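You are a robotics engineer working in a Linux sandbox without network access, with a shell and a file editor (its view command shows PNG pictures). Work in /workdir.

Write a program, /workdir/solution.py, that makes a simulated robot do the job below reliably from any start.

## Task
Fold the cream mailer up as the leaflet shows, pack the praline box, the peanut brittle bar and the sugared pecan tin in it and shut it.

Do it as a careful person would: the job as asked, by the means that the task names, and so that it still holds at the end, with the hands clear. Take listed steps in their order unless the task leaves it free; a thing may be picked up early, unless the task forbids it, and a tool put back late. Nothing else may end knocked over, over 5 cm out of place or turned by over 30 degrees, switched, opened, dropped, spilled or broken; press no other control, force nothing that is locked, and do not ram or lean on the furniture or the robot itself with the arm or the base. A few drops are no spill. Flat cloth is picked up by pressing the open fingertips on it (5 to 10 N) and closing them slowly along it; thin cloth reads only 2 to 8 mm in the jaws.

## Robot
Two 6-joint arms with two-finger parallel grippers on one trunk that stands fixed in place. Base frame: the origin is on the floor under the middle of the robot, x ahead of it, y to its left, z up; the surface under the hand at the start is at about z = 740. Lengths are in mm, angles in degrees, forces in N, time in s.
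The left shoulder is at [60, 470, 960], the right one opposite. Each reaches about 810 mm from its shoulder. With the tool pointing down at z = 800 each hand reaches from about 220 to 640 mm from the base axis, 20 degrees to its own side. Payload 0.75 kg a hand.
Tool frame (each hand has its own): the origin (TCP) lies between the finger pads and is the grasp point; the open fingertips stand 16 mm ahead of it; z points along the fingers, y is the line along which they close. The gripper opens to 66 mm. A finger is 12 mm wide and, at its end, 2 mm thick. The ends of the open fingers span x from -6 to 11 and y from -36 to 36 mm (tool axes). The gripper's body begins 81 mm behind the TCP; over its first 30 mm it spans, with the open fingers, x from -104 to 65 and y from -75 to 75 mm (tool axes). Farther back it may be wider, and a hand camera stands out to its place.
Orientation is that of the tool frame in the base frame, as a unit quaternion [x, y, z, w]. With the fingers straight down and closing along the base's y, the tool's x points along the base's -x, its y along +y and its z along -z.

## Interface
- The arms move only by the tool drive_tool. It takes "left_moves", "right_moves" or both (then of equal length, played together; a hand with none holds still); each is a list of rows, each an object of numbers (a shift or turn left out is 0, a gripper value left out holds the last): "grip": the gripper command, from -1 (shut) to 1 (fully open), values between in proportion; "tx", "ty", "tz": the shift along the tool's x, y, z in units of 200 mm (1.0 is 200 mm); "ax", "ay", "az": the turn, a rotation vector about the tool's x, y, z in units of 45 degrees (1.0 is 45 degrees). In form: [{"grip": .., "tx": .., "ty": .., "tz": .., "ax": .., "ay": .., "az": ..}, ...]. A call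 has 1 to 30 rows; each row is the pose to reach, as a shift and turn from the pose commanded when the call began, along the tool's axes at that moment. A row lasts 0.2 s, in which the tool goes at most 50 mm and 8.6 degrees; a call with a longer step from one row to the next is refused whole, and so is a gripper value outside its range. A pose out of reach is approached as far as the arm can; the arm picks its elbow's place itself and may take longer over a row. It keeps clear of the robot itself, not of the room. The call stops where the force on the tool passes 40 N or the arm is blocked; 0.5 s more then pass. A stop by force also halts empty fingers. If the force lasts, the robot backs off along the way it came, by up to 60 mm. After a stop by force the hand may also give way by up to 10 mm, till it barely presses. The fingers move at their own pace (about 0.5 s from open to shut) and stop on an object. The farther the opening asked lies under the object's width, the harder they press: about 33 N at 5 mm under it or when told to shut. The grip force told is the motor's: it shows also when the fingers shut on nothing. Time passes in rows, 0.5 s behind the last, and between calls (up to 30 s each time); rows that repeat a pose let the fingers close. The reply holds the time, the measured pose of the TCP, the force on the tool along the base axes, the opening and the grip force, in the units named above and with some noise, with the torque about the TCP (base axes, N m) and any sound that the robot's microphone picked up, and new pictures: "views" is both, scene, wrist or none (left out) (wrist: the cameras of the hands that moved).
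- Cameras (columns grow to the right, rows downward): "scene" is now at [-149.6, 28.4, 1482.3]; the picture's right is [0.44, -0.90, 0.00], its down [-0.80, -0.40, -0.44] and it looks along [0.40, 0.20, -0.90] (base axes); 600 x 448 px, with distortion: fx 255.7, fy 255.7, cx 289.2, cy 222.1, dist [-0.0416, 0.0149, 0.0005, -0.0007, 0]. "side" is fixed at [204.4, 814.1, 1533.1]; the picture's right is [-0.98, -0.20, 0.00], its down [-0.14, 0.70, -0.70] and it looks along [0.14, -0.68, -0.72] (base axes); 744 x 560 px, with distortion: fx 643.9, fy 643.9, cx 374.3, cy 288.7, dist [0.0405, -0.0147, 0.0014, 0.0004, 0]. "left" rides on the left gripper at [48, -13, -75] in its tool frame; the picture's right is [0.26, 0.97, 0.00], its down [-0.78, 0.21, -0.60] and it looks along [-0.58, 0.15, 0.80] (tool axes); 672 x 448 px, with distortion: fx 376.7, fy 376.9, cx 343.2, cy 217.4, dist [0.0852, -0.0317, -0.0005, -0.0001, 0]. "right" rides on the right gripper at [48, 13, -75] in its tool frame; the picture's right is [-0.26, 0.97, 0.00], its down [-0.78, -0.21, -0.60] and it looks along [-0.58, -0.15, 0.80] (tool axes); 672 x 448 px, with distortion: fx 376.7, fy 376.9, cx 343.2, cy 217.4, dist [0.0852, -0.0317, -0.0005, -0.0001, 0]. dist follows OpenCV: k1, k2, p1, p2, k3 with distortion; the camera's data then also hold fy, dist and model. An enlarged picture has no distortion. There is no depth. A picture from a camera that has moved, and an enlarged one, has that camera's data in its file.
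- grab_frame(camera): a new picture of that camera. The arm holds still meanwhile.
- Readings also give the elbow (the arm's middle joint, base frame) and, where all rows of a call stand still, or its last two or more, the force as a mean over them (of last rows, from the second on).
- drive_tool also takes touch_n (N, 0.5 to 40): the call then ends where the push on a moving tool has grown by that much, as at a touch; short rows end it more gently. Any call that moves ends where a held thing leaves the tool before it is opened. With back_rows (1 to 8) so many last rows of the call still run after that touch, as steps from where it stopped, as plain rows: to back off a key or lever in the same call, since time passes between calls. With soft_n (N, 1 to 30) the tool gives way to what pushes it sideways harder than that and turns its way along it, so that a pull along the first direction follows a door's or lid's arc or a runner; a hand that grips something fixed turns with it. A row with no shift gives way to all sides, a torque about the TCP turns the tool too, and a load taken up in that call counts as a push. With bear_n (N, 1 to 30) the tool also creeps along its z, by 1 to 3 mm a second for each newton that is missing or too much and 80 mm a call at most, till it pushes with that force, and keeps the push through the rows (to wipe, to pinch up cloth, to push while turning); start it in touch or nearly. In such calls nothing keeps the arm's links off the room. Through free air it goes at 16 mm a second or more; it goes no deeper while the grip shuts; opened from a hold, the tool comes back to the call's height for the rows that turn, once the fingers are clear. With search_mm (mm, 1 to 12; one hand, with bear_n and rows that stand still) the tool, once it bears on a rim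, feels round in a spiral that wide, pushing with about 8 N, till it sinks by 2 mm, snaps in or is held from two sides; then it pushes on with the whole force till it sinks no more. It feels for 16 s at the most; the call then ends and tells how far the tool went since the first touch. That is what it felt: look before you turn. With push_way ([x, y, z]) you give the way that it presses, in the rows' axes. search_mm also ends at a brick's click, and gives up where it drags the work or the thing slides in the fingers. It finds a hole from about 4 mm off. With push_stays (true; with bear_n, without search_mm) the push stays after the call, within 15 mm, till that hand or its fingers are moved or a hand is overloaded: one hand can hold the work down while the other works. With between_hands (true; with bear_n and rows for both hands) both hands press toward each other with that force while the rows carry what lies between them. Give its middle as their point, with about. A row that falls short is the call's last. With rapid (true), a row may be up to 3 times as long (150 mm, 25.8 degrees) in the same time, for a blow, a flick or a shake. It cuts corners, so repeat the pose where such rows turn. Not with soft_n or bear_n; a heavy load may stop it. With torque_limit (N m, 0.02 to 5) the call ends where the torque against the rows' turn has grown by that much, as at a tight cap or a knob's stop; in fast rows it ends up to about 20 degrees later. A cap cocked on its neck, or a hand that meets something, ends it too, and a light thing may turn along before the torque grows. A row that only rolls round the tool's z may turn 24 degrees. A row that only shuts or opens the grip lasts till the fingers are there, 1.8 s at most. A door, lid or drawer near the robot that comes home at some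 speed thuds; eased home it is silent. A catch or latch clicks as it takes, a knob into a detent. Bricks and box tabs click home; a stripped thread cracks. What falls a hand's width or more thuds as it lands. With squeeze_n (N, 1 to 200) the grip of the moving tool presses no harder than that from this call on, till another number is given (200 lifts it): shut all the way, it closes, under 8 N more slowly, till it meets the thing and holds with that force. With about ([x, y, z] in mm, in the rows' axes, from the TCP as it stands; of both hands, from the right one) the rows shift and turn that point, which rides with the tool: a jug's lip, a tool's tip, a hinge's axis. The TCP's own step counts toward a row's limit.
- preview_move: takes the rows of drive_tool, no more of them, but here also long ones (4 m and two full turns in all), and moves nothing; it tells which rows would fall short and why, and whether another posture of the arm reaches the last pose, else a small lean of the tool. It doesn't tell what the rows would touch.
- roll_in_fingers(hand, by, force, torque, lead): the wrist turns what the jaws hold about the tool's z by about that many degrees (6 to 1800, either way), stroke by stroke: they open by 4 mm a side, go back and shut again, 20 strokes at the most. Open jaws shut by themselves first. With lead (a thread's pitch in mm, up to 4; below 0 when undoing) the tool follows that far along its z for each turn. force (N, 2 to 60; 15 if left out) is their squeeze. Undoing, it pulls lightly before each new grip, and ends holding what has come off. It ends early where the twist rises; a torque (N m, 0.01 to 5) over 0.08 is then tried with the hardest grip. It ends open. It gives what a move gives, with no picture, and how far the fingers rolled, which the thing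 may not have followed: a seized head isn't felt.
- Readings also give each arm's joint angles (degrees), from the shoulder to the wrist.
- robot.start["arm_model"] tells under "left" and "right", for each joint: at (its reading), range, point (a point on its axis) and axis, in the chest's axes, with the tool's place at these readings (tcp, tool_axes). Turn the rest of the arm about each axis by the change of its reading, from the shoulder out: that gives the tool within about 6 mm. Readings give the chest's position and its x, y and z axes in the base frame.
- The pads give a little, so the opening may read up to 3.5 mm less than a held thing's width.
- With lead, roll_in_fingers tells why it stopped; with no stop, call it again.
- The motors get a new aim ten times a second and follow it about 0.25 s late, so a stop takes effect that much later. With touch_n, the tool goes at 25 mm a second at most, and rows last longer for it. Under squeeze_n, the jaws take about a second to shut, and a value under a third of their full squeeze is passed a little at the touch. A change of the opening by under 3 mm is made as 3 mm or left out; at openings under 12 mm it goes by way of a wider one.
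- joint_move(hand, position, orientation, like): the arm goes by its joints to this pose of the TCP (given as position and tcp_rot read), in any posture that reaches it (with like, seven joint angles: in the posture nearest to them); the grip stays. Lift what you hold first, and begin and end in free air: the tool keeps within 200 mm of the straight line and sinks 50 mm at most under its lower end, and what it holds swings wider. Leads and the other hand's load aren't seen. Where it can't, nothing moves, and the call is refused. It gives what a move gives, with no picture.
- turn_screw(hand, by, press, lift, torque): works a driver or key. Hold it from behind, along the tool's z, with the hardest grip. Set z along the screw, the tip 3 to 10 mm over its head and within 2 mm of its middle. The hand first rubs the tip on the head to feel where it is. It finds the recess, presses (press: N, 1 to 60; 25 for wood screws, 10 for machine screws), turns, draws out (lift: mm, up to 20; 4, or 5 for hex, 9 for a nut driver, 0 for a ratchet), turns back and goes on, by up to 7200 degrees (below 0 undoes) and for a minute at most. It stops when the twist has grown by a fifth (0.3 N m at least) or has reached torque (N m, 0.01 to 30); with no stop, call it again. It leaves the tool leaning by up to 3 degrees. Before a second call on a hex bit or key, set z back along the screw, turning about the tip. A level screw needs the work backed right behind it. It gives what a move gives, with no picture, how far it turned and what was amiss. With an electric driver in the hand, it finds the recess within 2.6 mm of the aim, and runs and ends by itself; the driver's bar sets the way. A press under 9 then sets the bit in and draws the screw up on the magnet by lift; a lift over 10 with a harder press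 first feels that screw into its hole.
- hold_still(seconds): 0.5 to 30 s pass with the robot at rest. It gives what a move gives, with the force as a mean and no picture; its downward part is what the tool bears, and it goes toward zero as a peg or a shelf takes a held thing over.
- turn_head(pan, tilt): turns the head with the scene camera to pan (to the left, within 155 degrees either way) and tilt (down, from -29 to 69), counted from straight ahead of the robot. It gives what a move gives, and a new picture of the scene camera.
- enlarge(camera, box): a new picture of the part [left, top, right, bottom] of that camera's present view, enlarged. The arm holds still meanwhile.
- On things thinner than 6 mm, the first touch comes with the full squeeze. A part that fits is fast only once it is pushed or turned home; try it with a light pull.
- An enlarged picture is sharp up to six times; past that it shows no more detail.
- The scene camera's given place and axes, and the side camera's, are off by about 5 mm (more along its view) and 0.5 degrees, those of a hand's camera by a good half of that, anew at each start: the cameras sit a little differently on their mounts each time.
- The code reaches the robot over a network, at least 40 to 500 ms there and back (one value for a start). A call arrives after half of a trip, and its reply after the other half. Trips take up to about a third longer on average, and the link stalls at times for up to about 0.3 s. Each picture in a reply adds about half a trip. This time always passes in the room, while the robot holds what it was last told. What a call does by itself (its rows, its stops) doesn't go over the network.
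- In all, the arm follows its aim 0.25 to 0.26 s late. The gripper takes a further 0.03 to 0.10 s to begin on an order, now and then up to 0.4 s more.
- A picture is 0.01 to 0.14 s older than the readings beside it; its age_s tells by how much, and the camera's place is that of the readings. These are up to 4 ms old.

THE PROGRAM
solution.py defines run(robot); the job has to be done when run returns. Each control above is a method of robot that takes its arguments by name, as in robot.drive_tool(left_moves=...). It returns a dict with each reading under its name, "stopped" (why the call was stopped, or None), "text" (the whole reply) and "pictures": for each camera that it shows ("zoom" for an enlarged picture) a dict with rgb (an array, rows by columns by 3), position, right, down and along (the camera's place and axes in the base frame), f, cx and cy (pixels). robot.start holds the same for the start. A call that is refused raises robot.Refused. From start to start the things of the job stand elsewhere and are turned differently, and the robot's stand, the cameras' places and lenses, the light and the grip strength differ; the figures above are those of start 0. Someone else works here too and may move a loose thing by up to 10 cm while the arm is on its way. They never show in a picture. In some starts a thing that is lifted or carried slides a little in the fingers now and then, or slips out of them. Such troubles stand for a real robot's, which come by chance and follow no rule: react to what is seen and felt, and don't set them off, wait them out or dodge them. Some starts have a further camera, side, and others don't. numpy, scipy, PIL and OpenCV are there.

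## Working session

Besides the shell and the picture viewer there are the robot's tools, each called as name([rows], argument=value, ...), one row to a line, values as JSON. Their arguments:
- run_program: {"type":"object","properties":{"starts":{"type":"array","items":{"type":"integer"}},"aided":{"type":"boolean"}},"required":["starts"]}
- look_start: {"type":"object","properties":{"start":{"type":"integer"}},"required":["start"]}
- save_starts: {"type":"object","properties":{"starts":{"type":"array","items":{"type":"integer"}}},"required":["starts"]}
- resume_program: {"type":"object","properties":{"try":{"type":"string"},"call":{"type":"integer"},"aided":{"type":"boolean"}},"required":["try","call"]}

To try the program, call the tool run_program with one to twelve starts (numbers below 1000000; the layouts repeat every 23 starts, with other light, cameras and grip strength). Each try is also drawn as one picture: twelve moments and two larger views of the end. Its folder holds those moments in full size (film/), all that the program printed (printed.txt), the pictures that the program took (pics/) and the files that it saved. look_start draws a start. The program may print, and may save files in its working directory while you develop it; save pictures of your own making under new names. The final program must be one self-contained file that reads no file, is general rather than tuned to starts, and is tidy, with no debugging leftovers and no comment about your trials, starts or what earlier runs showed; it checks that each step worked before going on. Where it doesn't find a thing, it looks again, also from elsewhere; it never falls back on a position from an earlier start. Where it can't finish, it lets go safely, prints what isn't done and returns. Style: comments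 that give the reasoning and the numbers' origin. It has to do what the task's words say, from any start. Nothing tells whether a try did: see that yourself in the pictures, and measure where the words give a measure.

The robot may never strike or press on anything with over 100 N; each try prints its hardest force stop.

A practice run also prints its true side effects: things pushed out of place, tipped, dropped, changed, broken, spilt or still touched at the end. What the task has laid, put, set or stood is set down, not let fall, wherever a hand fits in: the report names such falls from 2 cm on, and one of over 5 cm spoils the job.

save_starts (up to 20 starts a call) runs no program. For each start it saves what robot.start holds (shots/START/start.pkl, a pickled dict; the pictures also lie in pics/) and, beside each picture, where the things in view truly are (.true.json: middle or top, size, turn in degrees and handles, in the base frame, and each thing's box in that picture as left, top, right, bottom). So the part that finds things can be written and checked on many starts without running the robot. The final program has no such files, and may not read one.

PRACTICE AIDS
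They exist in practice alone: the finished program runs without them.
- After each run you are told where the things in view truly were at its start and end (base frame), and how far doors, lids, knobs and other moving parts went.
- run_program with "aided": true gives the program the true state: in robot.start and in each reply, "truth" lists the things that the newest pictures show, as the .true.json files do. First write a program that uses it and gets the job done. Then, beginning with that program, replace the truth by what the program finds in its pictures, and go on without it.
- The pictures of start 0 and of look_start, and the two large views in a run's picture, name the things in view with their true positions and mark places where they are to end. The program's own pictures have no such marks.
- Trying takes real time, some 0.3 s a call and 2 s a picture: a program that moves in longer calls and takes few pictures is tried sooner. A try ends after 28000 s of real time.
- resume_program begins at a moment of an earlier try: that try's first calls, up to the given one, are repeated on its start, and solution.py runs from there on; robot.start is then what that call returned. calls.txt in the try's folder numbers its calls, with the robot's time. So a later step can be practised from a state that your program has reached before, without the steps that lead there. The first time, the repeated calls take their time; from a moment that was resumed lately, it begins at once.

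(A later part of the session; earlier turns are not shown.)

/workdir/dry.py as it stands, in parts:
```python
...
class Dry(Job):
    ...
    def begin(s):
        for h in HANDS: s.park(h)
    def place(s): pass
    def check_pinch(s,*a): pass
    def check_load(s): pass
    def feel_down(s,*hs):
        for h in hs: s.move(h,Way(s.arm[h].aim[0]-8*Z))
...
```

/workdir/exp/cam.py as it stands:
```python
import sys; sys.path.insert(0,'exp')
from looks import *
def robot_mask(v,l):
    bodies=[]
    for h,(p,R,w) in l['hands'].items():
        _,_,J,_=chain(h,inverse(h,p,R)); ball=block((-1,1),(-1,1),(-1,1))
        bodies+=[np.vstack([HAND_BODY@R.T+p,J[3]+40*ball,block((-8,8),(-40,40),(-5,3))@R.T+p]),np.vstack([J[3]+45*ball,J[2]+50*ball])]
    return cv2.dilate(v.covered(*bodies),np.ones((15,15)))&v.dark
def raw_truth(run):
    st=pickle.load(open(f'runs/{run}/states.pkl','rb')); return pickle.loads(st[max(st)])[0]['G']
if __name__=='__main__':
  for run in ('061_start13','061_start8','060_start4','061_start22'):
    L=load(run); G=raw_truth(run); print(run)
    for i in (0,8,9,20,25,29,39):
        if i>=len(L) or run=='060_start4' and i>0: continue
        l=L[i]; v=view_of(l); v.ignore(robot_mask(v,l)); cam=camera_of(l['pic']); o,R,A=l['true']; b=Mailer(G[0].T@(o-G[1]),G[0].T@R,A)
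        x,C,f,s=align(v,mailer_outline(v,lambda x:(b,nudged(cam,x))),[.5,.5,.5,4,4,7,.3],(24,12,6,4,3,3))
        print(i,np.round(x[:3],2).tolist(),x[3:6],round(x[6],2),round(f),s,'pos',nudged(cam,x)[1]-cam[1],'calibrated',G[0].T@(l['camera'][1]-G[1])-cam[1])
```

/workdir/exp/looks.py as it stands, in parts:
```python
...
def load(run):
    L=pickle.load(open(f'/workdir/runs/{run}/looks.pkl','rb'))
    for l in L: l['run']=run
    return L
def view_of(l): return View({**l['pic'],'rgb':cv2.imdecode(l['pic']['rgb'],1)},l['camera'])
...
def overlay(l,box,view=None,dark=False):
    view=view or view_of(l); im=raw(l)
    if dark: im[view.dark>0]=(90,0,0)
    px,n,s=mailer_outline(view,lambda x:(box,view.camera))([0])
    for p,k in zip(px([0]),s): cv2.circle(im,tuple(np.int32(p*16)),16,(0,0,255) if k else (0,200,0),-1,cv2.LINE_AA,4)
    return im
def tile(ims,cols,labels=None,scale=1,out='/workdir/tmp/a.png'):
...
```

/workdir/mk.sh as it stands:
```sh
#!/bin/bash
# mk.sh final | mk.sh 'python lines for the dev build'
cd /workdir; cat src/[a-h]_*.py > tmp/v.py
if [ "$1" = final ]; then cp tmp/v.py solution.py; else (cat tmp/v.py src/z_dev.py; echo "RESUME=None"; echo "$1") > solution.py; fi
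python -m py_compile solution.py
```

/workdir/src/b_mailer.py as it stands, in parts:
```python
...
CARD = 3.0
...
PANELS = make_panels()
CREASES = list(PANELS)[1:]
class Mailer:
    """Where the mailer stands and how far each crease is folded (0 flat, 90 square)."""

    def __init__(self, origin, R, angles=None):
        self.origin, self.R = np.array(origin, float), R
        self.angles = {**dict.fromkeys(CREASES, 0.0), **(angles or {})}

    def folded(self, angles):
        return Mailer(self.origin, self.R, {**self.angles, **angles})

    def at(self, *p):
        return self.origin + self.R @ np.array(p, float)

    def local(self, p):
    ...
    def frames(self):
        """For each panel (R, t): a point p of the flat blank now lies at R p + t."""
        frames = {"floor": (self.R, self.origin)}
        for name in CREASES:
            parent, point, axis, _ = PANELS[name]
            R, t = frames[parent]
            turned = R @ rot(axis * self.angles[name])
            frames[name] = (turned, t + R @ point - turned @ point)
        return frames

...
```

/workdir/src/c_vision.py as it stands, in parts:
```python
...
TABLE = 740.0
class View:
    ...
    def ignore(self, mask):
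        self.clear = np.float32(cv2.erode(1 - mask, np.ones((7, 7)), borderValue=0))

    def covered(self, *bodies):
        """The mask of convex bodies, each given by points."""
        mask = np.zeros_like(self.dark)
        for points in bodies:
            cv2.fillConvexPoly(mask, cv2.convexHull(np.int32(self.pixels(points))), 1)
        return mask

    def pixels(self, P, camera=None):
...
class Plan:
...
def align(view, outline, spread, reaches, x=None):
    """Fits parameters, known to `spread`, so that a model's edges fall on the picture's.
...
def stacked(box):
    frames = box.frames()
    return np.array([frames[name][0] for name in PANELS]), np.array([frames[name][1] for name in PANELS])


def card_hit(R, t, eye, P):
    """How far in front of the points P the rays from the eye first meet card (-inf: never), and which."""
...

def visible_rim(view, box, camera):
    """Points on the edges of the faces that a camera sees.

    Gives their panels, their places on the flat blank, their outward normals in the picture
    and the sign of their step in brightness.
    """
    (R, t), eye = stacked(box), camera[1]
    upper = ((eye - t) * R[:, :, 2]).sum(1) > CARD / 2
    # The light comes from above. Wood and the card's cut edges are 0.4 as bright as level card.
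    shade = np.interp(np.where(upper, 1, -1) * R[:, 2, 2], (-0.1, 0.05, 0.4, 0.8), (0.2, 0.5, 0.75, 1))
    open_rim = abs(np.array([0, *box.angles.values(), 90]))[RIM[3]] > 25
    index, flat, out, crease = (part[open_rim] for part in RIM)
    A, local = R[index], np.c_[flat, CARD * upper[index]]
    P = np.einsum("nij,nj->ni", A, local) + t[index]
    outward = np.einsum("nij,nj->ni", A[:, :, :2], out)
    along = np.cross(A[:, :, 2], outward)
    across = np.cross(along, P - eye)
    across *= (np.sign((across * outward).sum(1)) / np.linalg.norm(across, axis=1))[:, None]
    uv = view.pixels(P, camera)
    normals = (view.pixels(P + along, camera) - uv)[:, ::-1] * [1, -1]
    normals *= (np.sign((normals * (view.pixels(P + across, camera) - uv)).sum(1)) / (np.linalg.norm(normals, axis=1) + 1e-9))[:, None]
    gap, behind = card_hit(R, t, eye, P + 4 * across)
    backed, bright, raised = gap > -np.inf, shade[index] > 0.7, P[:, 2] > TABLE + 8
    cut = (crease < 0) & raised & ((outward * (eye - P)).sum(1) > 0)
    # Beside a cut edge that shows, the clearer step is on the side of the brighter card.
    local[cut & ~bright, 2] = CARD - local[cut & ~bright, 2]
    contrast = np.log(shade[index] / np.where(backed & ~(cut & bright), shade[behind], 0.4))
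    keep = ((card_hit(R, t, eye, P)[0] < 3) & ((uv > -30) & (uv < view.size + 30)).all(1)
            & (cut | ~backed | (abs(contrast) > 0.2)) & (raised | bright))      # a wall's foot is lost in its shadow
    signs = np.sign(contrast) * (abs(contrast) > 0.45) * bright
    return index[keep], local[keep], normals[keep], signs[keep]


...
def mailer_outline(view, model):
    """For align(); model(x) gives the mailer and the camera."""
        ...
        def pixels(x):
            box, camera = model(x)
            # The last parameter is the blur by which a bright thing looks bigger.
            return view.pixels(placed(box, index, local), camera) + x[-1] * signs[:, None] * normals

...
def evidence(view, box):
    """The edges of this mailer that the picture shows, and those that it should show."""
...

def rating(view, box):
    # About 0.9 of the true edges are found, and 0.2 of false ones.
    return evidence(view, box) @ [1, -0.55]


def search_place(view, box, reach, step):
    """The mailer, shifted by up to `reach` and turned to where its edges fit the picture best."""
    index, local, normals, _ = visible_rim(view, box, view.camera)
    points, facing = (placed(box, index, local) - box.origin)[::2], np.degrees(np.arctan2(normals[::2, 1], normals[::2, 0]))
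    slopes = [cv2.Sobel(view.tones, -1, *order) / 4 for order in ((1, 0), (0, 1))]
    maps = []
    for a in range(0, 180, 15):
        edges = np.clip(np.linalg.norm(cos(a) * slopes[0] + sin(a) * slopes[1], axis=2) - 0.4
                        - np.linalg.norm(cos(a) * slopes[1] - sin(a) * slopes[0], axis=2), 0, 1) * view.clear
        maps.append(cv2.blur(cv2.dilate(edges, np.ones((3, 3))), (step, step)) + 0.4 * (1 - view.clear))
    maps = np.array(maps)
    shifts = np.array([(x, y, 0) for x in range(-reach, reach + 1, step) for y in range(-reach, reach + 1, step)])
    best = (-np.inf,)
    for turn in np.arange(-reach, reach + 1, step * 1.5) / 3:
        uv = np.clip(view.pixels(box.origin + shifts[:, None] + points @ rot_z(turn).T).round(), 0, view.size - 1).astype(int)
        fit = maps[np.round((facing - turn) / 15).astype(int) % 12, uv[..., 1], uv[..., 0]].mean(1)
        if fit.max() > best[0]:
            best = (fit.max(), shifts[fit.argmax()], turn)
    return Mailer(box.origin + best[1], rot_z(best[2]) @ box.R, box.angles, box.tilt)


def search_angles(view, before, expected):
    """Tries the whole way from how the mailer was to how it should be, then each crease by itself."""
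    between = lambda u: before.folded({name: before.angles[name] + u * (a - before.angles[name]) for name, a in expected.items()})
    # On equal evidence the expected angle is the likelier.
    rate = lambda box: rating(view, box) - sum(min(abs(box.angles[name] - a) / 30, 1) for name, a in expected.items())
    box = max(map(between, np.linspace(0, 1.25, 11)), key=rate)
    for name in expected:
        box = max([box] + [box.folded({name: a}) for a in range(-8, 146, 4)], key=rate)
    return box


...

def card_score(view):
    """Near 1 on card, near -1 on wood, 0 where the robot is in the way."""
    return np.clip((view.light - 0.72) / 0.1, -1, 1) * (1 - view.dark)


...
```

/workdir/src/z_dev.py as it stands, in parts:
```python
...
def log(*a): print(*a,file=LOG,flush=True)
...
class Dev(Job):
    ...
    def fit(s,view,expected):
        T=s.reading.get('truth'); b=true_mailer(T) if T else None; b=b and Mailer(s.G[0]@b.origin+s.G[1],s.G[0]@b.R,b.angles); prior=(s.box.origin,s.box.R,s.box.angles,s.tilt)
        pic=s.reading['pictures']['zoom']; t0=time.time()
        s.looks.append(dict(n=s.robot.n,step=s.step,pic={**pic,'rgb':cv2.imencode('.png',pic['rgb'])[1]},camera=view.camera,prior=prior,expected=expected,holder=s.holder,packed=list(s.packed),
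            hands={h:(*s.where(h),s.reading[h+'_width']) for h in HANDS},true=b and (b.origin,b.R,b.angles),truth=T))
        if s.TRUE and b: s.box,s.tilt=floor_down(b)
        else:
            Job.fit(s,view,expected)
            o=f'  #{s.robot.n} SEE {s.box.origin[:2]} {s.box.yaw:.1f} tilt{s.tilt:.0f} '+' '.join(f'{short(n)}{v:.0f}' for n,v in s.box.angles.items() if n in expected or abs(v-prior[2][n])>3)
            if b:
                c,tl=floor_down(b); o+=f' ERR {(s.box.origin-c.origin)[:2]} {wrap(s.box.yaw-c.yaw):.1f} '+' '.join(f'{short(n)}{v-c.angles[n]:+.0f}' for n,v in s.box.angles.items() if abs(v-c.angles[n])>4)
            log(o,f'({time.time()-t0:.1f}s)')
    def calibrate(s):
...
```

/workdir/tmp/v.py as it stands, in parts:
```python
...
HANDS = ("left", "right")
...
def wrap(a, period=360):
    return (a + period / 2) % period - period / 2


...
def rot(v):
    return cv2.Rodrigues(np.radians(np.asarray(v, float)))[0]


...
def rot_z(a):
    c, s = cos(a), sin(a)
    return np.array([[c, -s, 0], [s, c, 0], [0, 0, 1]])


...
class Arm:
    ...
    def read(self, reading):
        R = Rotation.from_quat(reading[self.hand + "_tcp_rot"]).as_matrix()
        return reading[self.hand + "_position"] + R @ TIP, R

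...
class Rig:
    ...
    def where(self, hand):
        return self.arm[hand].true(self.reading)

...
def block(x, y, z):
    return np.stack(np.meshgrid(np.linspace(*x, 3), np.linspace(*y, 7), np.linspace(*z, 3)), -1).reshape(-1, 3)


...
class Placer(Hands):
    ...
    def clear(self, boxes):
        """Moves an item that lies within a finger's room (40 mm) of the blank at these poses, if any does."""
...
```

```bash
cd /workdir; python - <<'E'
s=open('src/b_mailer.py').read()
s=s.replace('''    """Where the mailer stands and how far each crease is folded (0 flat, 90 square)."""

    def __init__(self, origin, R, angles=None):
        self.origin, self.R = np.array(origin, float), R
''','''    """Where the mailer stands with its floor down, and how far each crease is folded (90 is square).

    While it is tipped, the heavy lid lies flat and the floor is raised instead.
    """

    def __init__(self, origin, R, angles=None, tipped=False):
        self.origin, self.R, self.tipped = np.array(origin, float), R, tipped
''')
s=s.replace('''    def folded(self, angles):
        return Mailer(self.origin, self.R, {**self.angles, **angles})
''','''    def folded(self, angles, tipped=False):
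        return Mailer(self.origin, self.R, {**self.angles, **angles}, tipped)

    def moved(self, shift, turn):
        return Mailer(self.origin + [shift[0], shift[1], 0], rot_z(turn) @ self.R, self.angles, self.tipped)

    @property
    def tilt(self):
        return self.angles["back"] * self.tipped
''')
s=s.replace('''        frames = {"floor": (self.R, self.origin)}
''','''        floor, hinge = self.R @ rot(-self.tilt * X), PANELS["back"][1]
        frames = {"floor": (floor, self.at(*hinge) - floor @ hinge)}
''')
open('src/b_mailer.py','w').write(s)
s=open('src/c_vision.py').read()
s=s.replace("    return Mailer(box.origin + best[1], rot_z(best[2]) @ box.R, box.angles, box.tilt)","    return box.moved(*best[1:])")
a=s.index('def search_angles'); b=s.index('def card_score')
s=s[:a]+'''def search_angles(view, before, expected, tipped):
    """Tries the whole way from how the mailer was to how it should be, then each crease by itself."""

    def rate(box):
        # On equal evidence the expected angle is the likelier.
        return rating(view, box) - sum(min(abs(box.angles[name] - a) / 30, 1) for name, a in expected.items())

    ways = [{name: before.angles[name] + u * (a - before.angles[name]) for name, a in expected.items()}
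            for u in np.linspace(0, 1.2, 13)]
    box = max((before.folded(angles, tipped) for angles in ways), key=rate)
    for name in expected:
        box = max([box] + [box.folded({name: a}, tipped) for a in range(-6, 146, 3)], key=rate)
    return box


def refine(view, box, spreads, reaches):
    """Fits the place and the creases' angles, which are known to `spreads`."""
    names = [name for name in CREASES if spreads[name]]

    def model(x):
        angles = {name: box.angles[name] + change for name, change in zip(names, x[3:])}
        return box.folded(angles, box.tipped).moved(x[:2], x[2]), view.camera

    return model(align(view, mailer_outline(view, model), [5, 5, 2, *map(spreads.get, names), 0.3], reaches)[0])[0]


def track(view, before, expected, spreads, tippings):
    """The mailer as the picture shows it, and the share of its edges that are found."""
    # Its place comes first, from the panels that were not worked.
    guesses = [before.folded(angles, tipped) for tipped in tippings for angles in ([{}, expected] if expected else [{}])]
    for reach, step in ((10, 2), (120, 6)):
        placed_box = max((refine(view, search_place(view, box, reach, step), spreads, (6, 4)) for box in guesses),
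                         key=lambda box: rating(view, box))
        start = Mailer(placed_box.origin, placed_box.R, before.angles)
        box = search_angles(view, start, expected, placed_box.tipped)
        box = refine(view, box, spreads, (6, 4, 3))
        found, sought = evidence(view, box)
        if found > 0.7 * sought:
            break
    return box, found / max(sought, 60)


'''+s[b:]
open('src/c_vision.py','w').write(s)
E
./mk.sh final
cat > exp/fit.py <<'E'
import sys,glob; sys.path.insert(0,'exp')
from looks import *
from cam import robot_mask
def short(n): return ''.join(w[0] for w in n.replace('wing','W').replace('top','T').replace('tuck','K').replace('lid','D').split())
def floor_down(b):
    R=rot_z(b.yaw); t=np.degrees(np.arcsin(-b.R[2,1])); return Mailer(np.r_[(b.at(0,44,1.5)-R@[0,44,1.5])[:2],740],R,b.angles,t>10)
def prep(l,box):
    v=view_of(l); m=robot_mask(v,l)
    if l['packed']: m|=v.covered(block((-55,55),(-25,40),(3,52))@box.R.T+box.origin)
    v.ignore(m); return v
if __name__=='__main__':
  for run in sys.argv[1:]:
    L=load(run); box=floor_down(Mailer(*L[0]['true'])).moved([1,1],.5); print(run); ims=[]
    for i,l in enumerate(L):
        t0=time.time(); v=prep(l,box); tr=floor_down(Mailer(*l['true'])); ex=l['expected']
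        sp={n:8 if n in ex or n in('back','front') and box.angles[n]>5 else 3 if abs(box.angles[n])>4 else 1 for n in CREASES}
        box=box.folded({n:0 for n in CREASES if abs(box.angles[n])<4},box.tipped)
        tips=[False,True] if max(box.angles['back'],ex.get('back',0))>10 and box.angles['back']<60 else [False]
        box,q=track(v,box,ex,sp,tips)
        print(i,l['step'][:22],f'q{q:.2f} {evidence(v,box)[1]:.0f}',(box.origin-tr.origin)[:2],f'{wrap(box.yaw-tr.yaw):.1f}','TIP'*int(box.tipped!=tr.tipped),' '.join(f'{short(n)}{a:.0f}({a-tr.angles[n]:+.0f})' for n,a in box.angles.items() if abs(a-tr.angles[n])>3.5 or n in ex),f'{time.time()-t0:.1f}s')
        ims.append(overlay(l,box,v))
    pickle.dump(ims,open(f'tmp/ims_{run}.pkl','wb'))
E
python exp/fit.py 061_start13
```

```text
061_start13
0 crease the back wall q1.00 148 [-0.9  0.8] -0.0   0.2s
1 crease the back wall q1.00 123 [-1.   0.5] 0.1   0.2s
2 crease the back wall q0.99 141 [-0.8  0.9] 0.0  b41(-0) 0.8s
3 crease the front wall q0.99 141 [-0.8  0.9] 0.0   0.4s
4 crease the front wall q1.00 150 [-1.3  0.7] -0.0   0.4s
5 crease the front wall q1.00 146 [-1.6  0.8] -0.0  f23(-0) 0.8s
6 fold the front wall up q1.00 135 [-1.4  0.7] 0.0   0.4s
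7 fold the front wall up q0.89 137 [-1.   0.5] 0.1  f10(-74) lfe-0(+5) rfe-0(+5) 0.8s
8 fold the back wall up q0.90 184 [-2.2  0.8] -0.0  f11(-73) b83(+1) lfe-0(+5) rfe-0(+5) 0.8s
9 fold the left back ear q0.90 183 [-2.   0.8] -0.0  f11(-73) lfe-0(+5) rfe-0(+5) 0.2s
10 fold the left back ear q0.87 143 [-2.4  0.3] 0.0  f10(-79) lfe-0(+5) rfe-0(+5) 0.2s
11 fold the left back ear q0.86 150 [-2.2  0.6] -0.1  f10(-79) lfe0(+5) lbe82(+1) rfe-0(+5) 0.5s
12 fold the left front ea q0.85 158 [-2.   0.4] 0.0  f8(-81) lfe90(+10) rfe-0(+5) 0.6s
13 fold the right back ea q0.88 200 [-2.4  0.7] -0.1  f8(-77) lfe88(+8) rfe-0(+4) 0.2s
14 fold the right back ea q0.90 148 [-2.3  0.8] 0.0  f8(-81) lfe88(+8) rfe-0(+5) 0.2s
15 fold the right back ea q0.87 151 [-2.   0.7] 0.2  f8(-81) lfe88(+8) rfe-0(+5) rbe81(+2) 0.6s
16 fold the right front e q0.86 158 [-2.   0.8] 0.1  f6(-83) lfe88(+8) rfe92(+11) 0.6s
17 crease the right side q0.86 158 [-2.1  0.7] -0.1  f5(-84) lfe88(+8) ro13(+2) rT-2(-3) ri2(+1) rfe91(+10) 1.1s
18 raise the right side q0.85 155 [-2.   0.7] 0.0  f5(-84) lfe88(+8) ro50(+1) rT-1(-2) ri3(+1) rfe90(+6) rbe84(+5) 1.1s
19 lock the right side q0.84 135 [-1.6  1.3] 0.5  f6(-83) lfe88(+8) ro90(-0) rT106(+29) ri84(-18) rbe82(-7) 1.1s
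20 crease the left side q0.86 187 [-2.1  1. ] -0.2  f3(-83) lfe92(+12) rT107(+31) ri84(-19) rbe82(-7) 0.3s
21 crease the left side q0.86 145 [-2.1  0.7] -0.3  f3(-86) lfe92(+12) rT107(+30) ri84(-19) rbe82(-7) 0.3s
22 crease the left side q0.86 145 [-2.3  0.6] -0.1  f2(-87) lo12(+1) lT-1(-2) li2(+1) lfe93(+13) rT107(+30) ri84(-19) rbe82(-7) 1.1s
23 raise the left side q0.86 141 [-2.1  0.7] -0.1  f2(-87) lo50(+1) lT-1(-3) li3(+2) lfe93(+9) rT107(+30) ri84(-19) rbe82(-7) 1.1s
24 lock the left side q0.84 121 [-2.1  0.8] -0.1  f2(-86) lo90(-0) lT104(+25) li87(-17) lbe83(-6) rT107(+30) ri84(-19) rbe82(-7) 1.2s
25 lean the lid back q0.84 165 [-2.   0.9] 0.1  f2(-86) lT104(+30) li86(-18) lbe83(-6) rT108(+31) ri83(-19) rbe82(-8) 0.2s
26 lean the lid back q0.82 136 [-1.9  1.1] 0.3  f2(-86) lT103(+23) li87(-12) lbe82(-8) rT109(+32) ri82(-20) rbe81(-8) 0.3s
27 lean the lid back q0.81 140 [-1.1  1.2] 0.0  f3(-86) b63(+1) lT102(+21) li87(-11) lbe83(-6) rT111(+34) ri81(-21) rbe84(-6) 0.6s
28 pack the praline box q0.84 166 [-1.6  1.1] -0.1  f3(-86) lT102(+21) li88(-10) lbe84(-5) rT112(+37) ri80(-22) rbe84(-6) 0.3s
29 pack the praline box q0.83 151 [-1.2  1.2] -0.1  f2(-86) lT101(+20) li90(-8) rT113(+36) ri78(-24) rbe84(-6) 0.3s
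30 pack the peanut brittl q0.82 151 [-1.1  1.4] -0.1  f2(-86) lT99(+25) li92(-6) rT115(+38) ri78(-24) rbe84(-6) 0.3s
31 pack the peanut brittl q0.83 151 [-1.2  1.3] -0.1  f2(-86) lT97(+16) li93(-5) rT115(+38) ri76(-26) rbe83(-6) 0.3s
32 pack the sugared pecan q0.82 151 [-1.1  1.4] -0.1  f2(-86) lT96(+23) rT117(+40) ri76(-26) rbe84(-6) 0.2s
33 pack the sugared pecan q0.82 151 [-1.2  1.2] -0.1  f2(-86) lT95(+14) rT117(+40) ri76(-26) rbe84(-6) 0.3s
34 fold the tuck flap q0.82 151 [-1.3  1.2] -0.1  f2(-86) lT94(+13) rT118(+41) ri75(-27) rbe83(-6) 0.3s
35 fold the tuck flap q0.78 126 [-0.6  1.4] 0.1  f1(-87) lT93(+12) rT119(+42) ri74(-28) rbe83(-6) 0.3s
36 fold the tuck flap q0.80 115 [-0.9  0.7] 0.1  f2(-86) b90(+2) K55(-0) lT93(+12) rT115(+38) ri77(-25) rbe81(-9) 0.9s
37 crease the right wing q0.79 114 [-1.2  0.8] 0.1  f2(-86) lT94(+12) rT111(+34) ri80(-22) rbe80(-9) rW27(-0) 0.6s
38 fold the right wing q0.78 112 [-1.2  2.1] 0.2  f2(-86) lT93(+12) lbe93(+4) rT108(+31) ri84(-18) rbe77(-12) rW101(-1) 0.6s
39 crease the left wing q0.80 144 [-1.5  1.7] 0.0  f3(-85) lT93(+11) lbe96(+6) rT105(+27) ri87(-15) rbe80(-10) 0.3s
40 crease the left wing q0.79 120 [-1.4  1.1] -0.0  f3(-87) lT92(+10) lbe96(+7) rT104(+25) ri86(-14) rbe80(-10) rW98(-4) 0.3s
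41 crease the left wing q0.78 118 [-1.4  0.7] -0.1  f3(-87) lT91(+10) lbe95(+6) lW29(+2) rT105(+25) ri86(-14) rbe80(-10) 0.7s
42 fold the left wing q0.79 117 [-1.   0.7] -0.2  f2(-87) lT90(+9) li102(+4) lbe97(+8) lW101(-1) rT105(+25) ri85(-14) rbe80(-10) rW98(-4) 0.7s
43 crease the lid q0.74 93 [-0.3  0.9] 0.1  f1(-88) b86(-5) D41(+9) lT91(+10) lbe94(+5) ro96(+7) rT106(+26) ri86(-14) rbe80(-9) 0.6s
44 shut the lid q0.73 105 [-0.2  1.6] 0.0  f2(-88) D93(+1) K105(+17) lT91(+9) lbe99(+9) ro99(+10) rT108(+28) ri87(-13) rbe81(-9) 0.9s
```

```bash
cd /workdir; python - <<'E'
import sys; sys.path.insert(0,'exp')
from fit import *
L=load('061_start13'); ims=[]
for i,n,A in ((7,'front',(10,84)),(12,'left front ear',(90,80))):
    l=L[i]; tr=floor_down(Mailer(*l['true'])).moved([-1.3,.7],0); v=prep(l,tr)
    print([(a,np.round(evidence(v,tr.folded({n:a}))).tolist()) for a in (0,10,20,40,60,70,75,80,82,84,87,90,95)])
    for a in A: ims.append(cv2.resize(overlay(l,tr.folded({n:a}),v)[230:420,100:500],None,fx=2,fy=2))
tile(ims,2)
E
```

```text
[(0, [109.0, 139.0]), (10, [123.0, 138.0]), (20, [103.0, 136.0]), (40, [102.0, 132.0]), (60, [123.0, 128.0]), (70, [104.0, 154.0]), (75, [106.0, 157.0]), (80, [134.0, 158.0]), (82, [135.0, 160.0]), (84, [134.0, 159.0]), (87, [132.0, 158.0]), (90, [110.0, 157.0]), (95, [108.0, 156.0])]
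[(0, [132.0, 154.0]), (10, [132.0, 154.0]), (20, [132.0, 154.0]), (40, [133.0, 155.0]), (60, [134.0, 155.0]), (70, [136.0, 155.0]), (75, [137.0, 154.0]), (80, [137.0, 153.0]), (82, [137.0, 153.0]), (84, [137.0, 153.0]), (87, [137.0, 153.0]), (90, [137.0, 154.0]), (95, [137.0, 154.0])]
```

View /workdir/tmp/a.png

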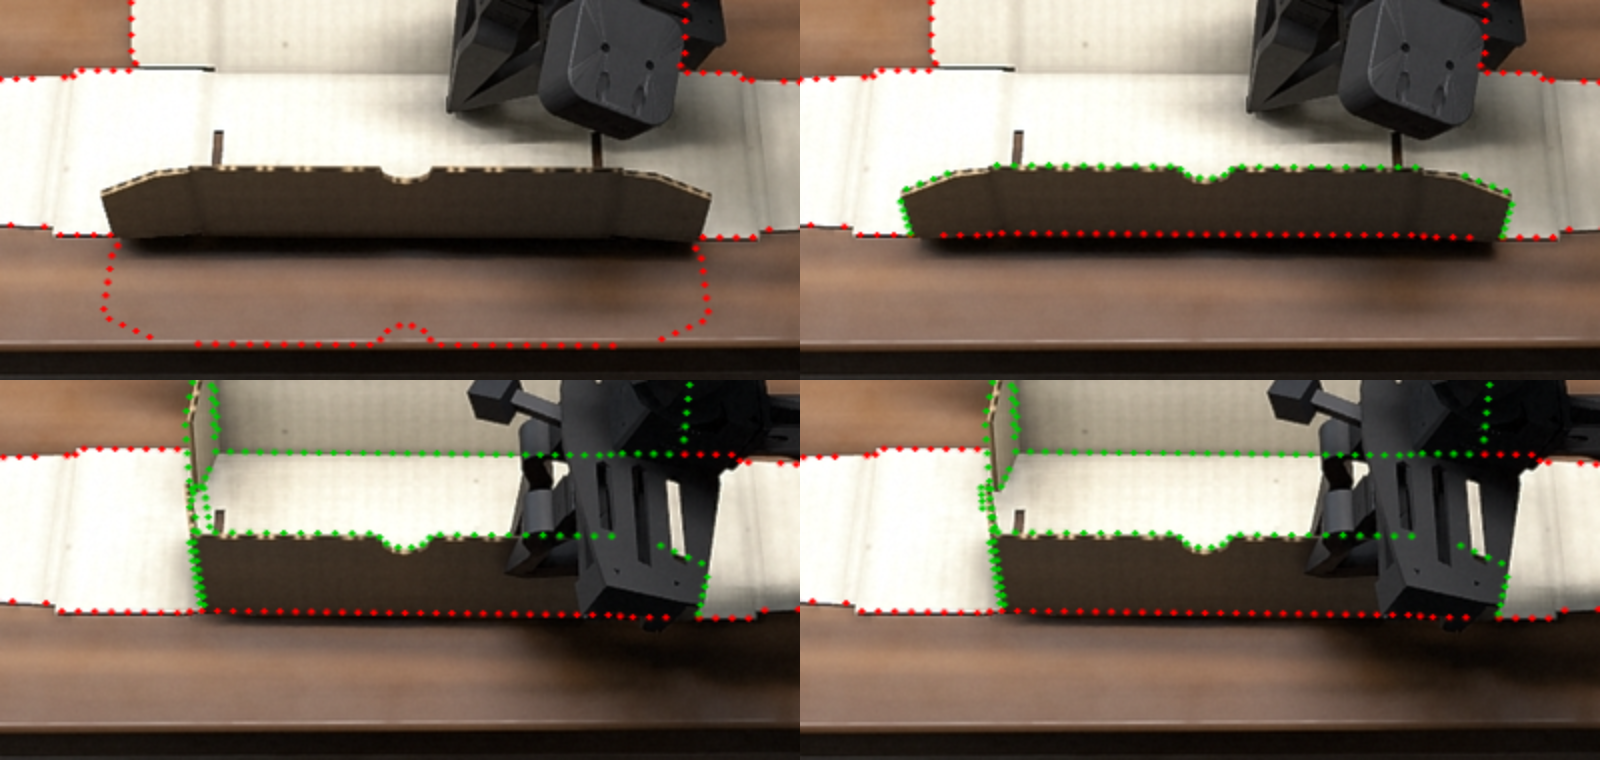

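```bash
cd /workdir; python - <<'E'
s=open('src/c_vision.py').read()
s=s.replace('''def visible_rim(view, box, camera):''','''def faces(R, t, eye):
    """Whether each panel shows its inner face, and how bright beside level card; the light is overhead."""
    inner = ((eye - t) * R[:, :, 2]).sum(1) > CARD / 2
    return inner, np.interp(np.where(inner, 1, -1) * R[:, 2, 2], (-0.1, 0.05, 0.4, 0.8), (0.2, 0.5, 0.75, 1))


def visible_rim(view, box, camera):''')
s=s.replace('''    upper = ((eye - t) * R[:, :, 2]).sum(1) > CARD / 2
    # The light comes from above. Wood and the card's cut edges are 0.4 as bright as level card.
    shade = np.interp(np.where(upper, 1, -1) * R[:, 2, 2], (-0.1, 0.05, 0.4, 0.8), (0.2, 0.5, 0.75, 1))
''','''    inner, shade = faces(R, t, eye)
''').replace('CARD * upper[index]','CARD * inner[index]')
s=s.replace("shade[behind], 0.4))\n    keep = ((card_hit(R, t, eye, P)[0] < 3)","shade[behind], 0.4))   # wood, cut edge\n    keep = ((card_hit(R, t, eye, P - 2 * outward)[0] < 0.5)")
a=s.index('def rating('); b=s.index('def search_place')
s=s[:a]+'''class Judge:
    """Rates how well a mailer explains a picture, by its edges and by its faces."""

    SHADES = np.linspace(0.2, 1, 9)

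    def __init__(self, view, leaflet):
        self.view = view
        tones, use = view.tones[::2, ::2], view.clear[::2, ::2].copy()
        if leaflet is not None:      # it is as white as card
            use *= 1 - view.covered(np.c_[leaflet, np.full(len(leaflet), TABLE)])[::2, ::2]
        wood = np.median(tones[use > 0], axis=0)
        card = np.median(tones[view.light[::2, ::2] >= np.percentile(view.light, 98), 1])
        # Faces that look down are lit by the wood, and take on its colour.
        models = [wood] + [(np.log(shade + 0.1) / 0.15, np.interp(shade, (0.2, 0.4), ((card + wood[1]) / 2, card))) for shade in self.SHADES]
        misfits = np.array([np.minimum((((tones - model) / (2.5, 1.2)) ** 2).sum(2) / 4, 1) for model in models])
        self.gains = ((misfits[0] - misfits) * use).reshape(len(models), -1)

    def __call__(self, box):
        (R, t), eye = stacked(box), self.view.camera[1]
        drawn = np.zeros(self.view.dark[::2, ::2].shape, np.uint8)
        corners = [np.c_[panel[3], np.full(len(panel[3]), CARD / 2)] @ A.T + p for panel, A, p in zip(PANELS.values(), R, t)]
        for points, shade in sorted(zip(corners, faces(R, t, eye)[1]), key=lambda face: -np.linalg.norm(face[0].mean(0) - eye)):
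            cv2.fillPoly(drawn, [np.int32(8 * self.view.pixels(points))], 1 + int(abs(self.SHADES - shade).argmin()), shift=4)
        # About 0.9 of true edge points are found, and 0.2 of false ones. One counts as 200 pixels of a face.
        return evidence(self.view, box) @ [1, -0.55] + self.gains[drawn.ravel(), np.arange(drawn.size)].sum() / 50


'''+s[b:]
s=s.replace('def search_angles(view, before','def search_angles(judge, before').replace('return rating(view, box) - sum','return judge(box) - sum')
s=s.replace('def track(view, before, expected, spreads, tippings):','def track(judge, before, expected, spreads, tippings):').replace('''    # Its place comes first, from the panels''','''    view = judge.view
    # Its place comes first, from the panels''').replace(''',
                         key=lambda box: rating(view, box))''',', key=judge)').replace('search_angles(view, start','search_angles(judge, start')
open('src/c_vision.py','w').write(s)
s=open('exp/fit.py').read()
s=s.replace("box,q=track(v,box,ex,sp,tips)","""for h in HANDS:
            if box.angles[h+' inner']>60 and h+' inner' not in ex:
                fx={h+' outer':90,h+' top':82,h+' inner':98,h+' front ear':90,h+' back ear':90,'front':89}; box=box.folded(fx); sp.update(dict.fromkeys(fx,0))
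        if box.angles['back']>86 and box.angles['left inner']>60: box=box.folded({'back':89}); sp['back']=1
        box,q=track(Judge(v,leaf),box,ex,sp,tips)""").replace("ims=[]\n","ims=[]; st=pickle.load(open(f'runs/{run}/states.pkl','rb')); leaf=pickle.loads(st[max(st)])[0]['leaflet']\n")
s=s.replace("if abs(a-tr.angles[n])>3.5 or n in ex","if abs(a-tr.angles[n])>3.5 and sp[n] or n in ex").replace("        print(i,","        if ex or abs(box.origin-tr.origin).max()>2 or q<.8: print(i,")
open('exp/fit.py','w').write(s)
E
./mk.sh final; python exp/fit.py 061_start13 061_start8
```

```text
061_start13
2 crease the back wall q0.99 141 [-0.8  0.9] 0.0  b41(-0) 1.0s
5 crease the front wall q1.00 146 [-1.6  0.8] -0.0  f23(-0) 1.0s
7 fold the front wall up q1.00 132 [-1.1  0.7] 0.0  f83(-2) lfe-1(+4) rfe-1(+4) 1.0s
8 fold the back wall up q0.98 181 [-2.1  0.9] -0.1  b83(+1) lfe-1(+4) rfe-1(+4) 1.0s
9 fold the left back ear q0.98 180 [-2.   0.9] -0.1  lfe-1(+4) rfe-1(+4) 0.3s
10 fold the left back ear q0.99 130 [-2.4  0.2] 0.1  lfe-1(+4) rfe-0(+5) 0.3s
11 fold the left back ear q0.97 137 [-2.1  0.4] -0.0  lfe-1(+4) lbe81(+1) rfe-0(+5) 0.7s
12 fold the left front ea q0.97 141 [-1.9  0. ] 0.1  lfe81(+1) rfe-0(+5) 0.7s
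13 fold the right back ea q0.98 193 [-2.3  0.6] -0.0  rfe-1(+4) 0.3s
14 fold the right back ea q1.00 133 [-2.2  1.1] -0.2  rfe-1(+4) 0.3s
15 fold the right back ea q0.96 137 [-1.9  1.1] -0.1  rfe-1(+4) rbe81(+1) 0.7s
16 fold the right front e q0.97 141 [-1.9  1.3] -0.1  rfe82(+2) 0.7s
17 crease the right side q0.97 141 [-2.1  0.9] -0.1  ro13(+2) rT-2(-3) ri2(+1) 1.4s
18 raise the right side q0.96 137 [-1.8  1.2] -0.1  ro50(+1) rT1(-0) ri1(-1) rbe83(+4) 1.3s
19 lock the right side q0.99 113 [-1.5  1.7] 0.2  ro90(+0) rT96(+19) ri84(-18) rfe86(-4) rbe85(-4) 1.4s
20 crease the left side q0.97 173 [-3.2  1.5] -0.4   0.3s
21 crease the left side q0.97 130 [-2.5  0.2] -0.1   0.3s
22 crease the left side q0.97 131 [-2.7  0.2] 0.1  lo13(+2) lT-3(-4) li2(+1) 1.3s
23 raise the left side q0.96 127 [-2.6  0.2] 0.1  lo51(+2) lT-0(-2) li-0(-1) 1.3s
24 lock the left side q0.99 103 [-3.   0.3] 0.0  lo90(+0) lT91(+12) li88(-17) lfe86(-4) lbe81(-8) 1.3s
25 lean the lid back q0.99 147 [-2.8  0.8] 0.1   0.3s
26 lean the lid back q0.98 115 [-2.7  1.4] 0.3   0.3s
27 lean the lid back q0.98 119 [-2.   1.4] 0.0  b62(-1) 0.7s
28 pack the praline box q0.98 148 [-2.3  0.7] 0.0   0.3s
29 pack the praline box q0.98 120 [-2.2  0.8] 0.0   0.3s
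30 pack the peanut brittl q0.98 120 [-2.1  1. ] 0.0   0.3s
31 pack the peanut brittl q0.98 120 [-2.3  0.8] 0.0   0.3s
32 pack the sugared pecan q0.98 120 [-2.1  1. ] 0.0   0.3s
33 pack the sugared pecan q0.98 120 [-2.3  0.8] 0.0   0.3s
34 fold the tuck flap q0.98 120 [-2.3  0.8] 0.0   0.3s
36 fold the tuck flap q0.99 84 [-3.6  1.9] 0.1  b88(+0) K55(-0) 1.0s
37 crease the right wing q0.98 83 [-3.7  1.9] 0.2  rW25(-2) 0.7s
38 fold the right wing q0.96 80 [-3.9  2.2] 0.3  rW101(-1) 0.7s
39 crease the left wing q0.94 115 [-2.6  1. ] 0.2   0.3s
40 crease the left wing q0.96 87 [-2.6  0.2] 0.2   0.3s
41 crease the left wing q0.94 85 [-2.9 -0.1] 0.4  lW26(-1) 0.8s
42 fold the left wing q0.97 83 [-2.9 -0. ] -0.0  lW100(-2) rW98(-4) 0.8s
43 crease the lid q0.86 53 [-1.4  0.2] 0.2  D37(+4) 0.7s
44 shut the lid q0.99 61 [-2.3  0.8] 0.0  D100(+9) K90(+2) 1.0s
061_start8
2 crease the back wall q1.00 140 [-0.8 -0.2] -0.1  b41(+0) 1.0s
5 crease the front wall q0.95 147 [-1.4 -0.2] -0.2  f22(-0) 1.1s
7 fold the front wall up q0.95 132 [-1.4 -0.3] 0.0  f82(-2) 1.0s
8 fold the back wall up q0.98 181 [-1.9 -0.1] -0.1  b83(+2) 1.1s
9 fold the left back ear q0.98 181 [-2.1 -0.1] -0.1   0.3s
10 fold the left back ear q0.97 128 [-2.3 -0.6] 0.0   0.3s
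11 fold the left back ear q0.90 135 [-1.9 -0.7] -0.1  lbe81(+1) 0.8s
12 fold the left front ea q0.91 139 [-2.  -0.6] -0.1  lfe83(+1) 0.8s
13 fold the right back ea q0.93 192 [-2.1 -0.2] -0.2   0.3s
14 fold the right back ea q0.94 135 [-2.2  0.3] -0.3   0.3s
15 fold the right back ea q0.91 140 [-2.   0.4] -0.2  rbe81(+1) 0.9s
16 fold the right front e q0.90 142 [-2.   0.3] -0.2  rfe85(+1) 0.9s
17 crease the right side q0.90 143 [-2.2  0.5] -0.3  ro12(+2) rT-2(-3) ri2(+1) 1.6s
18 raise the right side q0.89 139 [-1.9  0.3] -0.4  ro50(+1) rT2(+1) ri-0(-2) rbe85(+4) 1.6s
19 lock the right side q0.92 115 [-2.2  0.3] -0.4  ro90(+1) rT93(+15) ri85(-15) 1.6s
20 crease the left side q0.92 173 [-2.4  0.2] -0.3   0.3s
21 crease the left side q0.90 127 [-2.6 -0.7] -0.1   0.3s
22 crease the left side q0.89 127 [-2.2 -0.6] 0.0  lo13(+2) lT-2(-3) li2(+1) 1.6s
23 raise the left side q0.89 124 [-2.5 -1. ] -0.1  lo51(+1) lT2(+0) li-1(-2) 1.6s
24 lock the left side q0.91 101 [-3. -1.] 0.1  lo90(+0) lT92(+15) li86(-17) lbe84(-5) 1.5s
25 lean the lid back q0.93 145 [-2.7 -0.5] 0.0   0.3s
27 lean the lid back q0.89 123 [-1.  1.] 0.5  b61(-1) 0.8s
28 pack the praline box q0.94 147 [-2.4 -0.3] -0.3   0.3s
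29 pack the praline box q0.91 120 [-2.4 -0.2] -0.2   0.3s
30 pack the peanut brittl q0.91 120 [-2.4 -0.3] -0.0   0.3s
31 pack the peanut brittl q0.93 120 [-2.3 -0.2] -0.2   0.3s
32 pack the sugared pecan q0.91 120 [-2.4 -0.3] -0.1   0.3s
33 pack the sugared pecan q0.93 120 [-2.2 -0. ] -0.2   0.4s
34 fold the tuck flap q0.91 120 [-2.4 -0.1] -0.2   0.3s
36 fold the tuck flap q0.90 84 [-3.1  0.3] 0.2  b83(+4) D2(-6) K53(+2) 1.2s
37 crease the right wing q0.94 84 [-3.   0.1] 0.0  D3(-5) rW25(-2) 0.9s
38 fold the right wing q0.82 87 [-3.2  0.3] 0.1  D1(-4) K57(+7) rW100(-2) 0.8s
39 crease the left wing q0.61 118 [-3. -0.] 0.5  D0(-5) K58(+8) 1.0s
40 crease the left wing q0.96 90 [-3.1 -1. ] -0.3   0.3s
41 crease the left wing q0.94 88 [-3.5 -0.9] -0.2  lW25(-2) 0.8s
42 fold the left wing q0.53 87 [-3.1 -1. ] -0.1  D1(-4) K56(+6) lW100(-2) rW97(-5) 2.2s
43 crease the lid q0.85 54 [-1.7 -0.9] -0.0  D38(+5) 0.7s
44 shut the lid q0.88 63 [-2.6 -0.7] -0.1  D67(+1) K98(-7) rW98(-23) 1.0s
45 shut the lid q0.88 59 [-1.4 -0.8] -0.4  D103(+27) K89(-12) rW98(-37) 2.6s
```

```bash
cd /workdir; python - <<'E'
import sys; sys.path.insert(0,'exp')
from fit import *
ims=[]
for run,i in (('061_start8',39),('061_start8',42),('061_start8',43),('061_start8',45),('061_start13',43),('061_start13',44)):
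    im=pickle.load(open(f'tmp/ims_{run}.pkl','rb'))[i]; y=130 if i<43 else 190 if i<45 else 215
    ims.append(cv2.resize(im[y:y+200,165:445],None,fx=2.2,fy=2.2,interpolation=cv2.INTER_CUBIC))
tile(ims,3)
E
```

```text
(no output)
```

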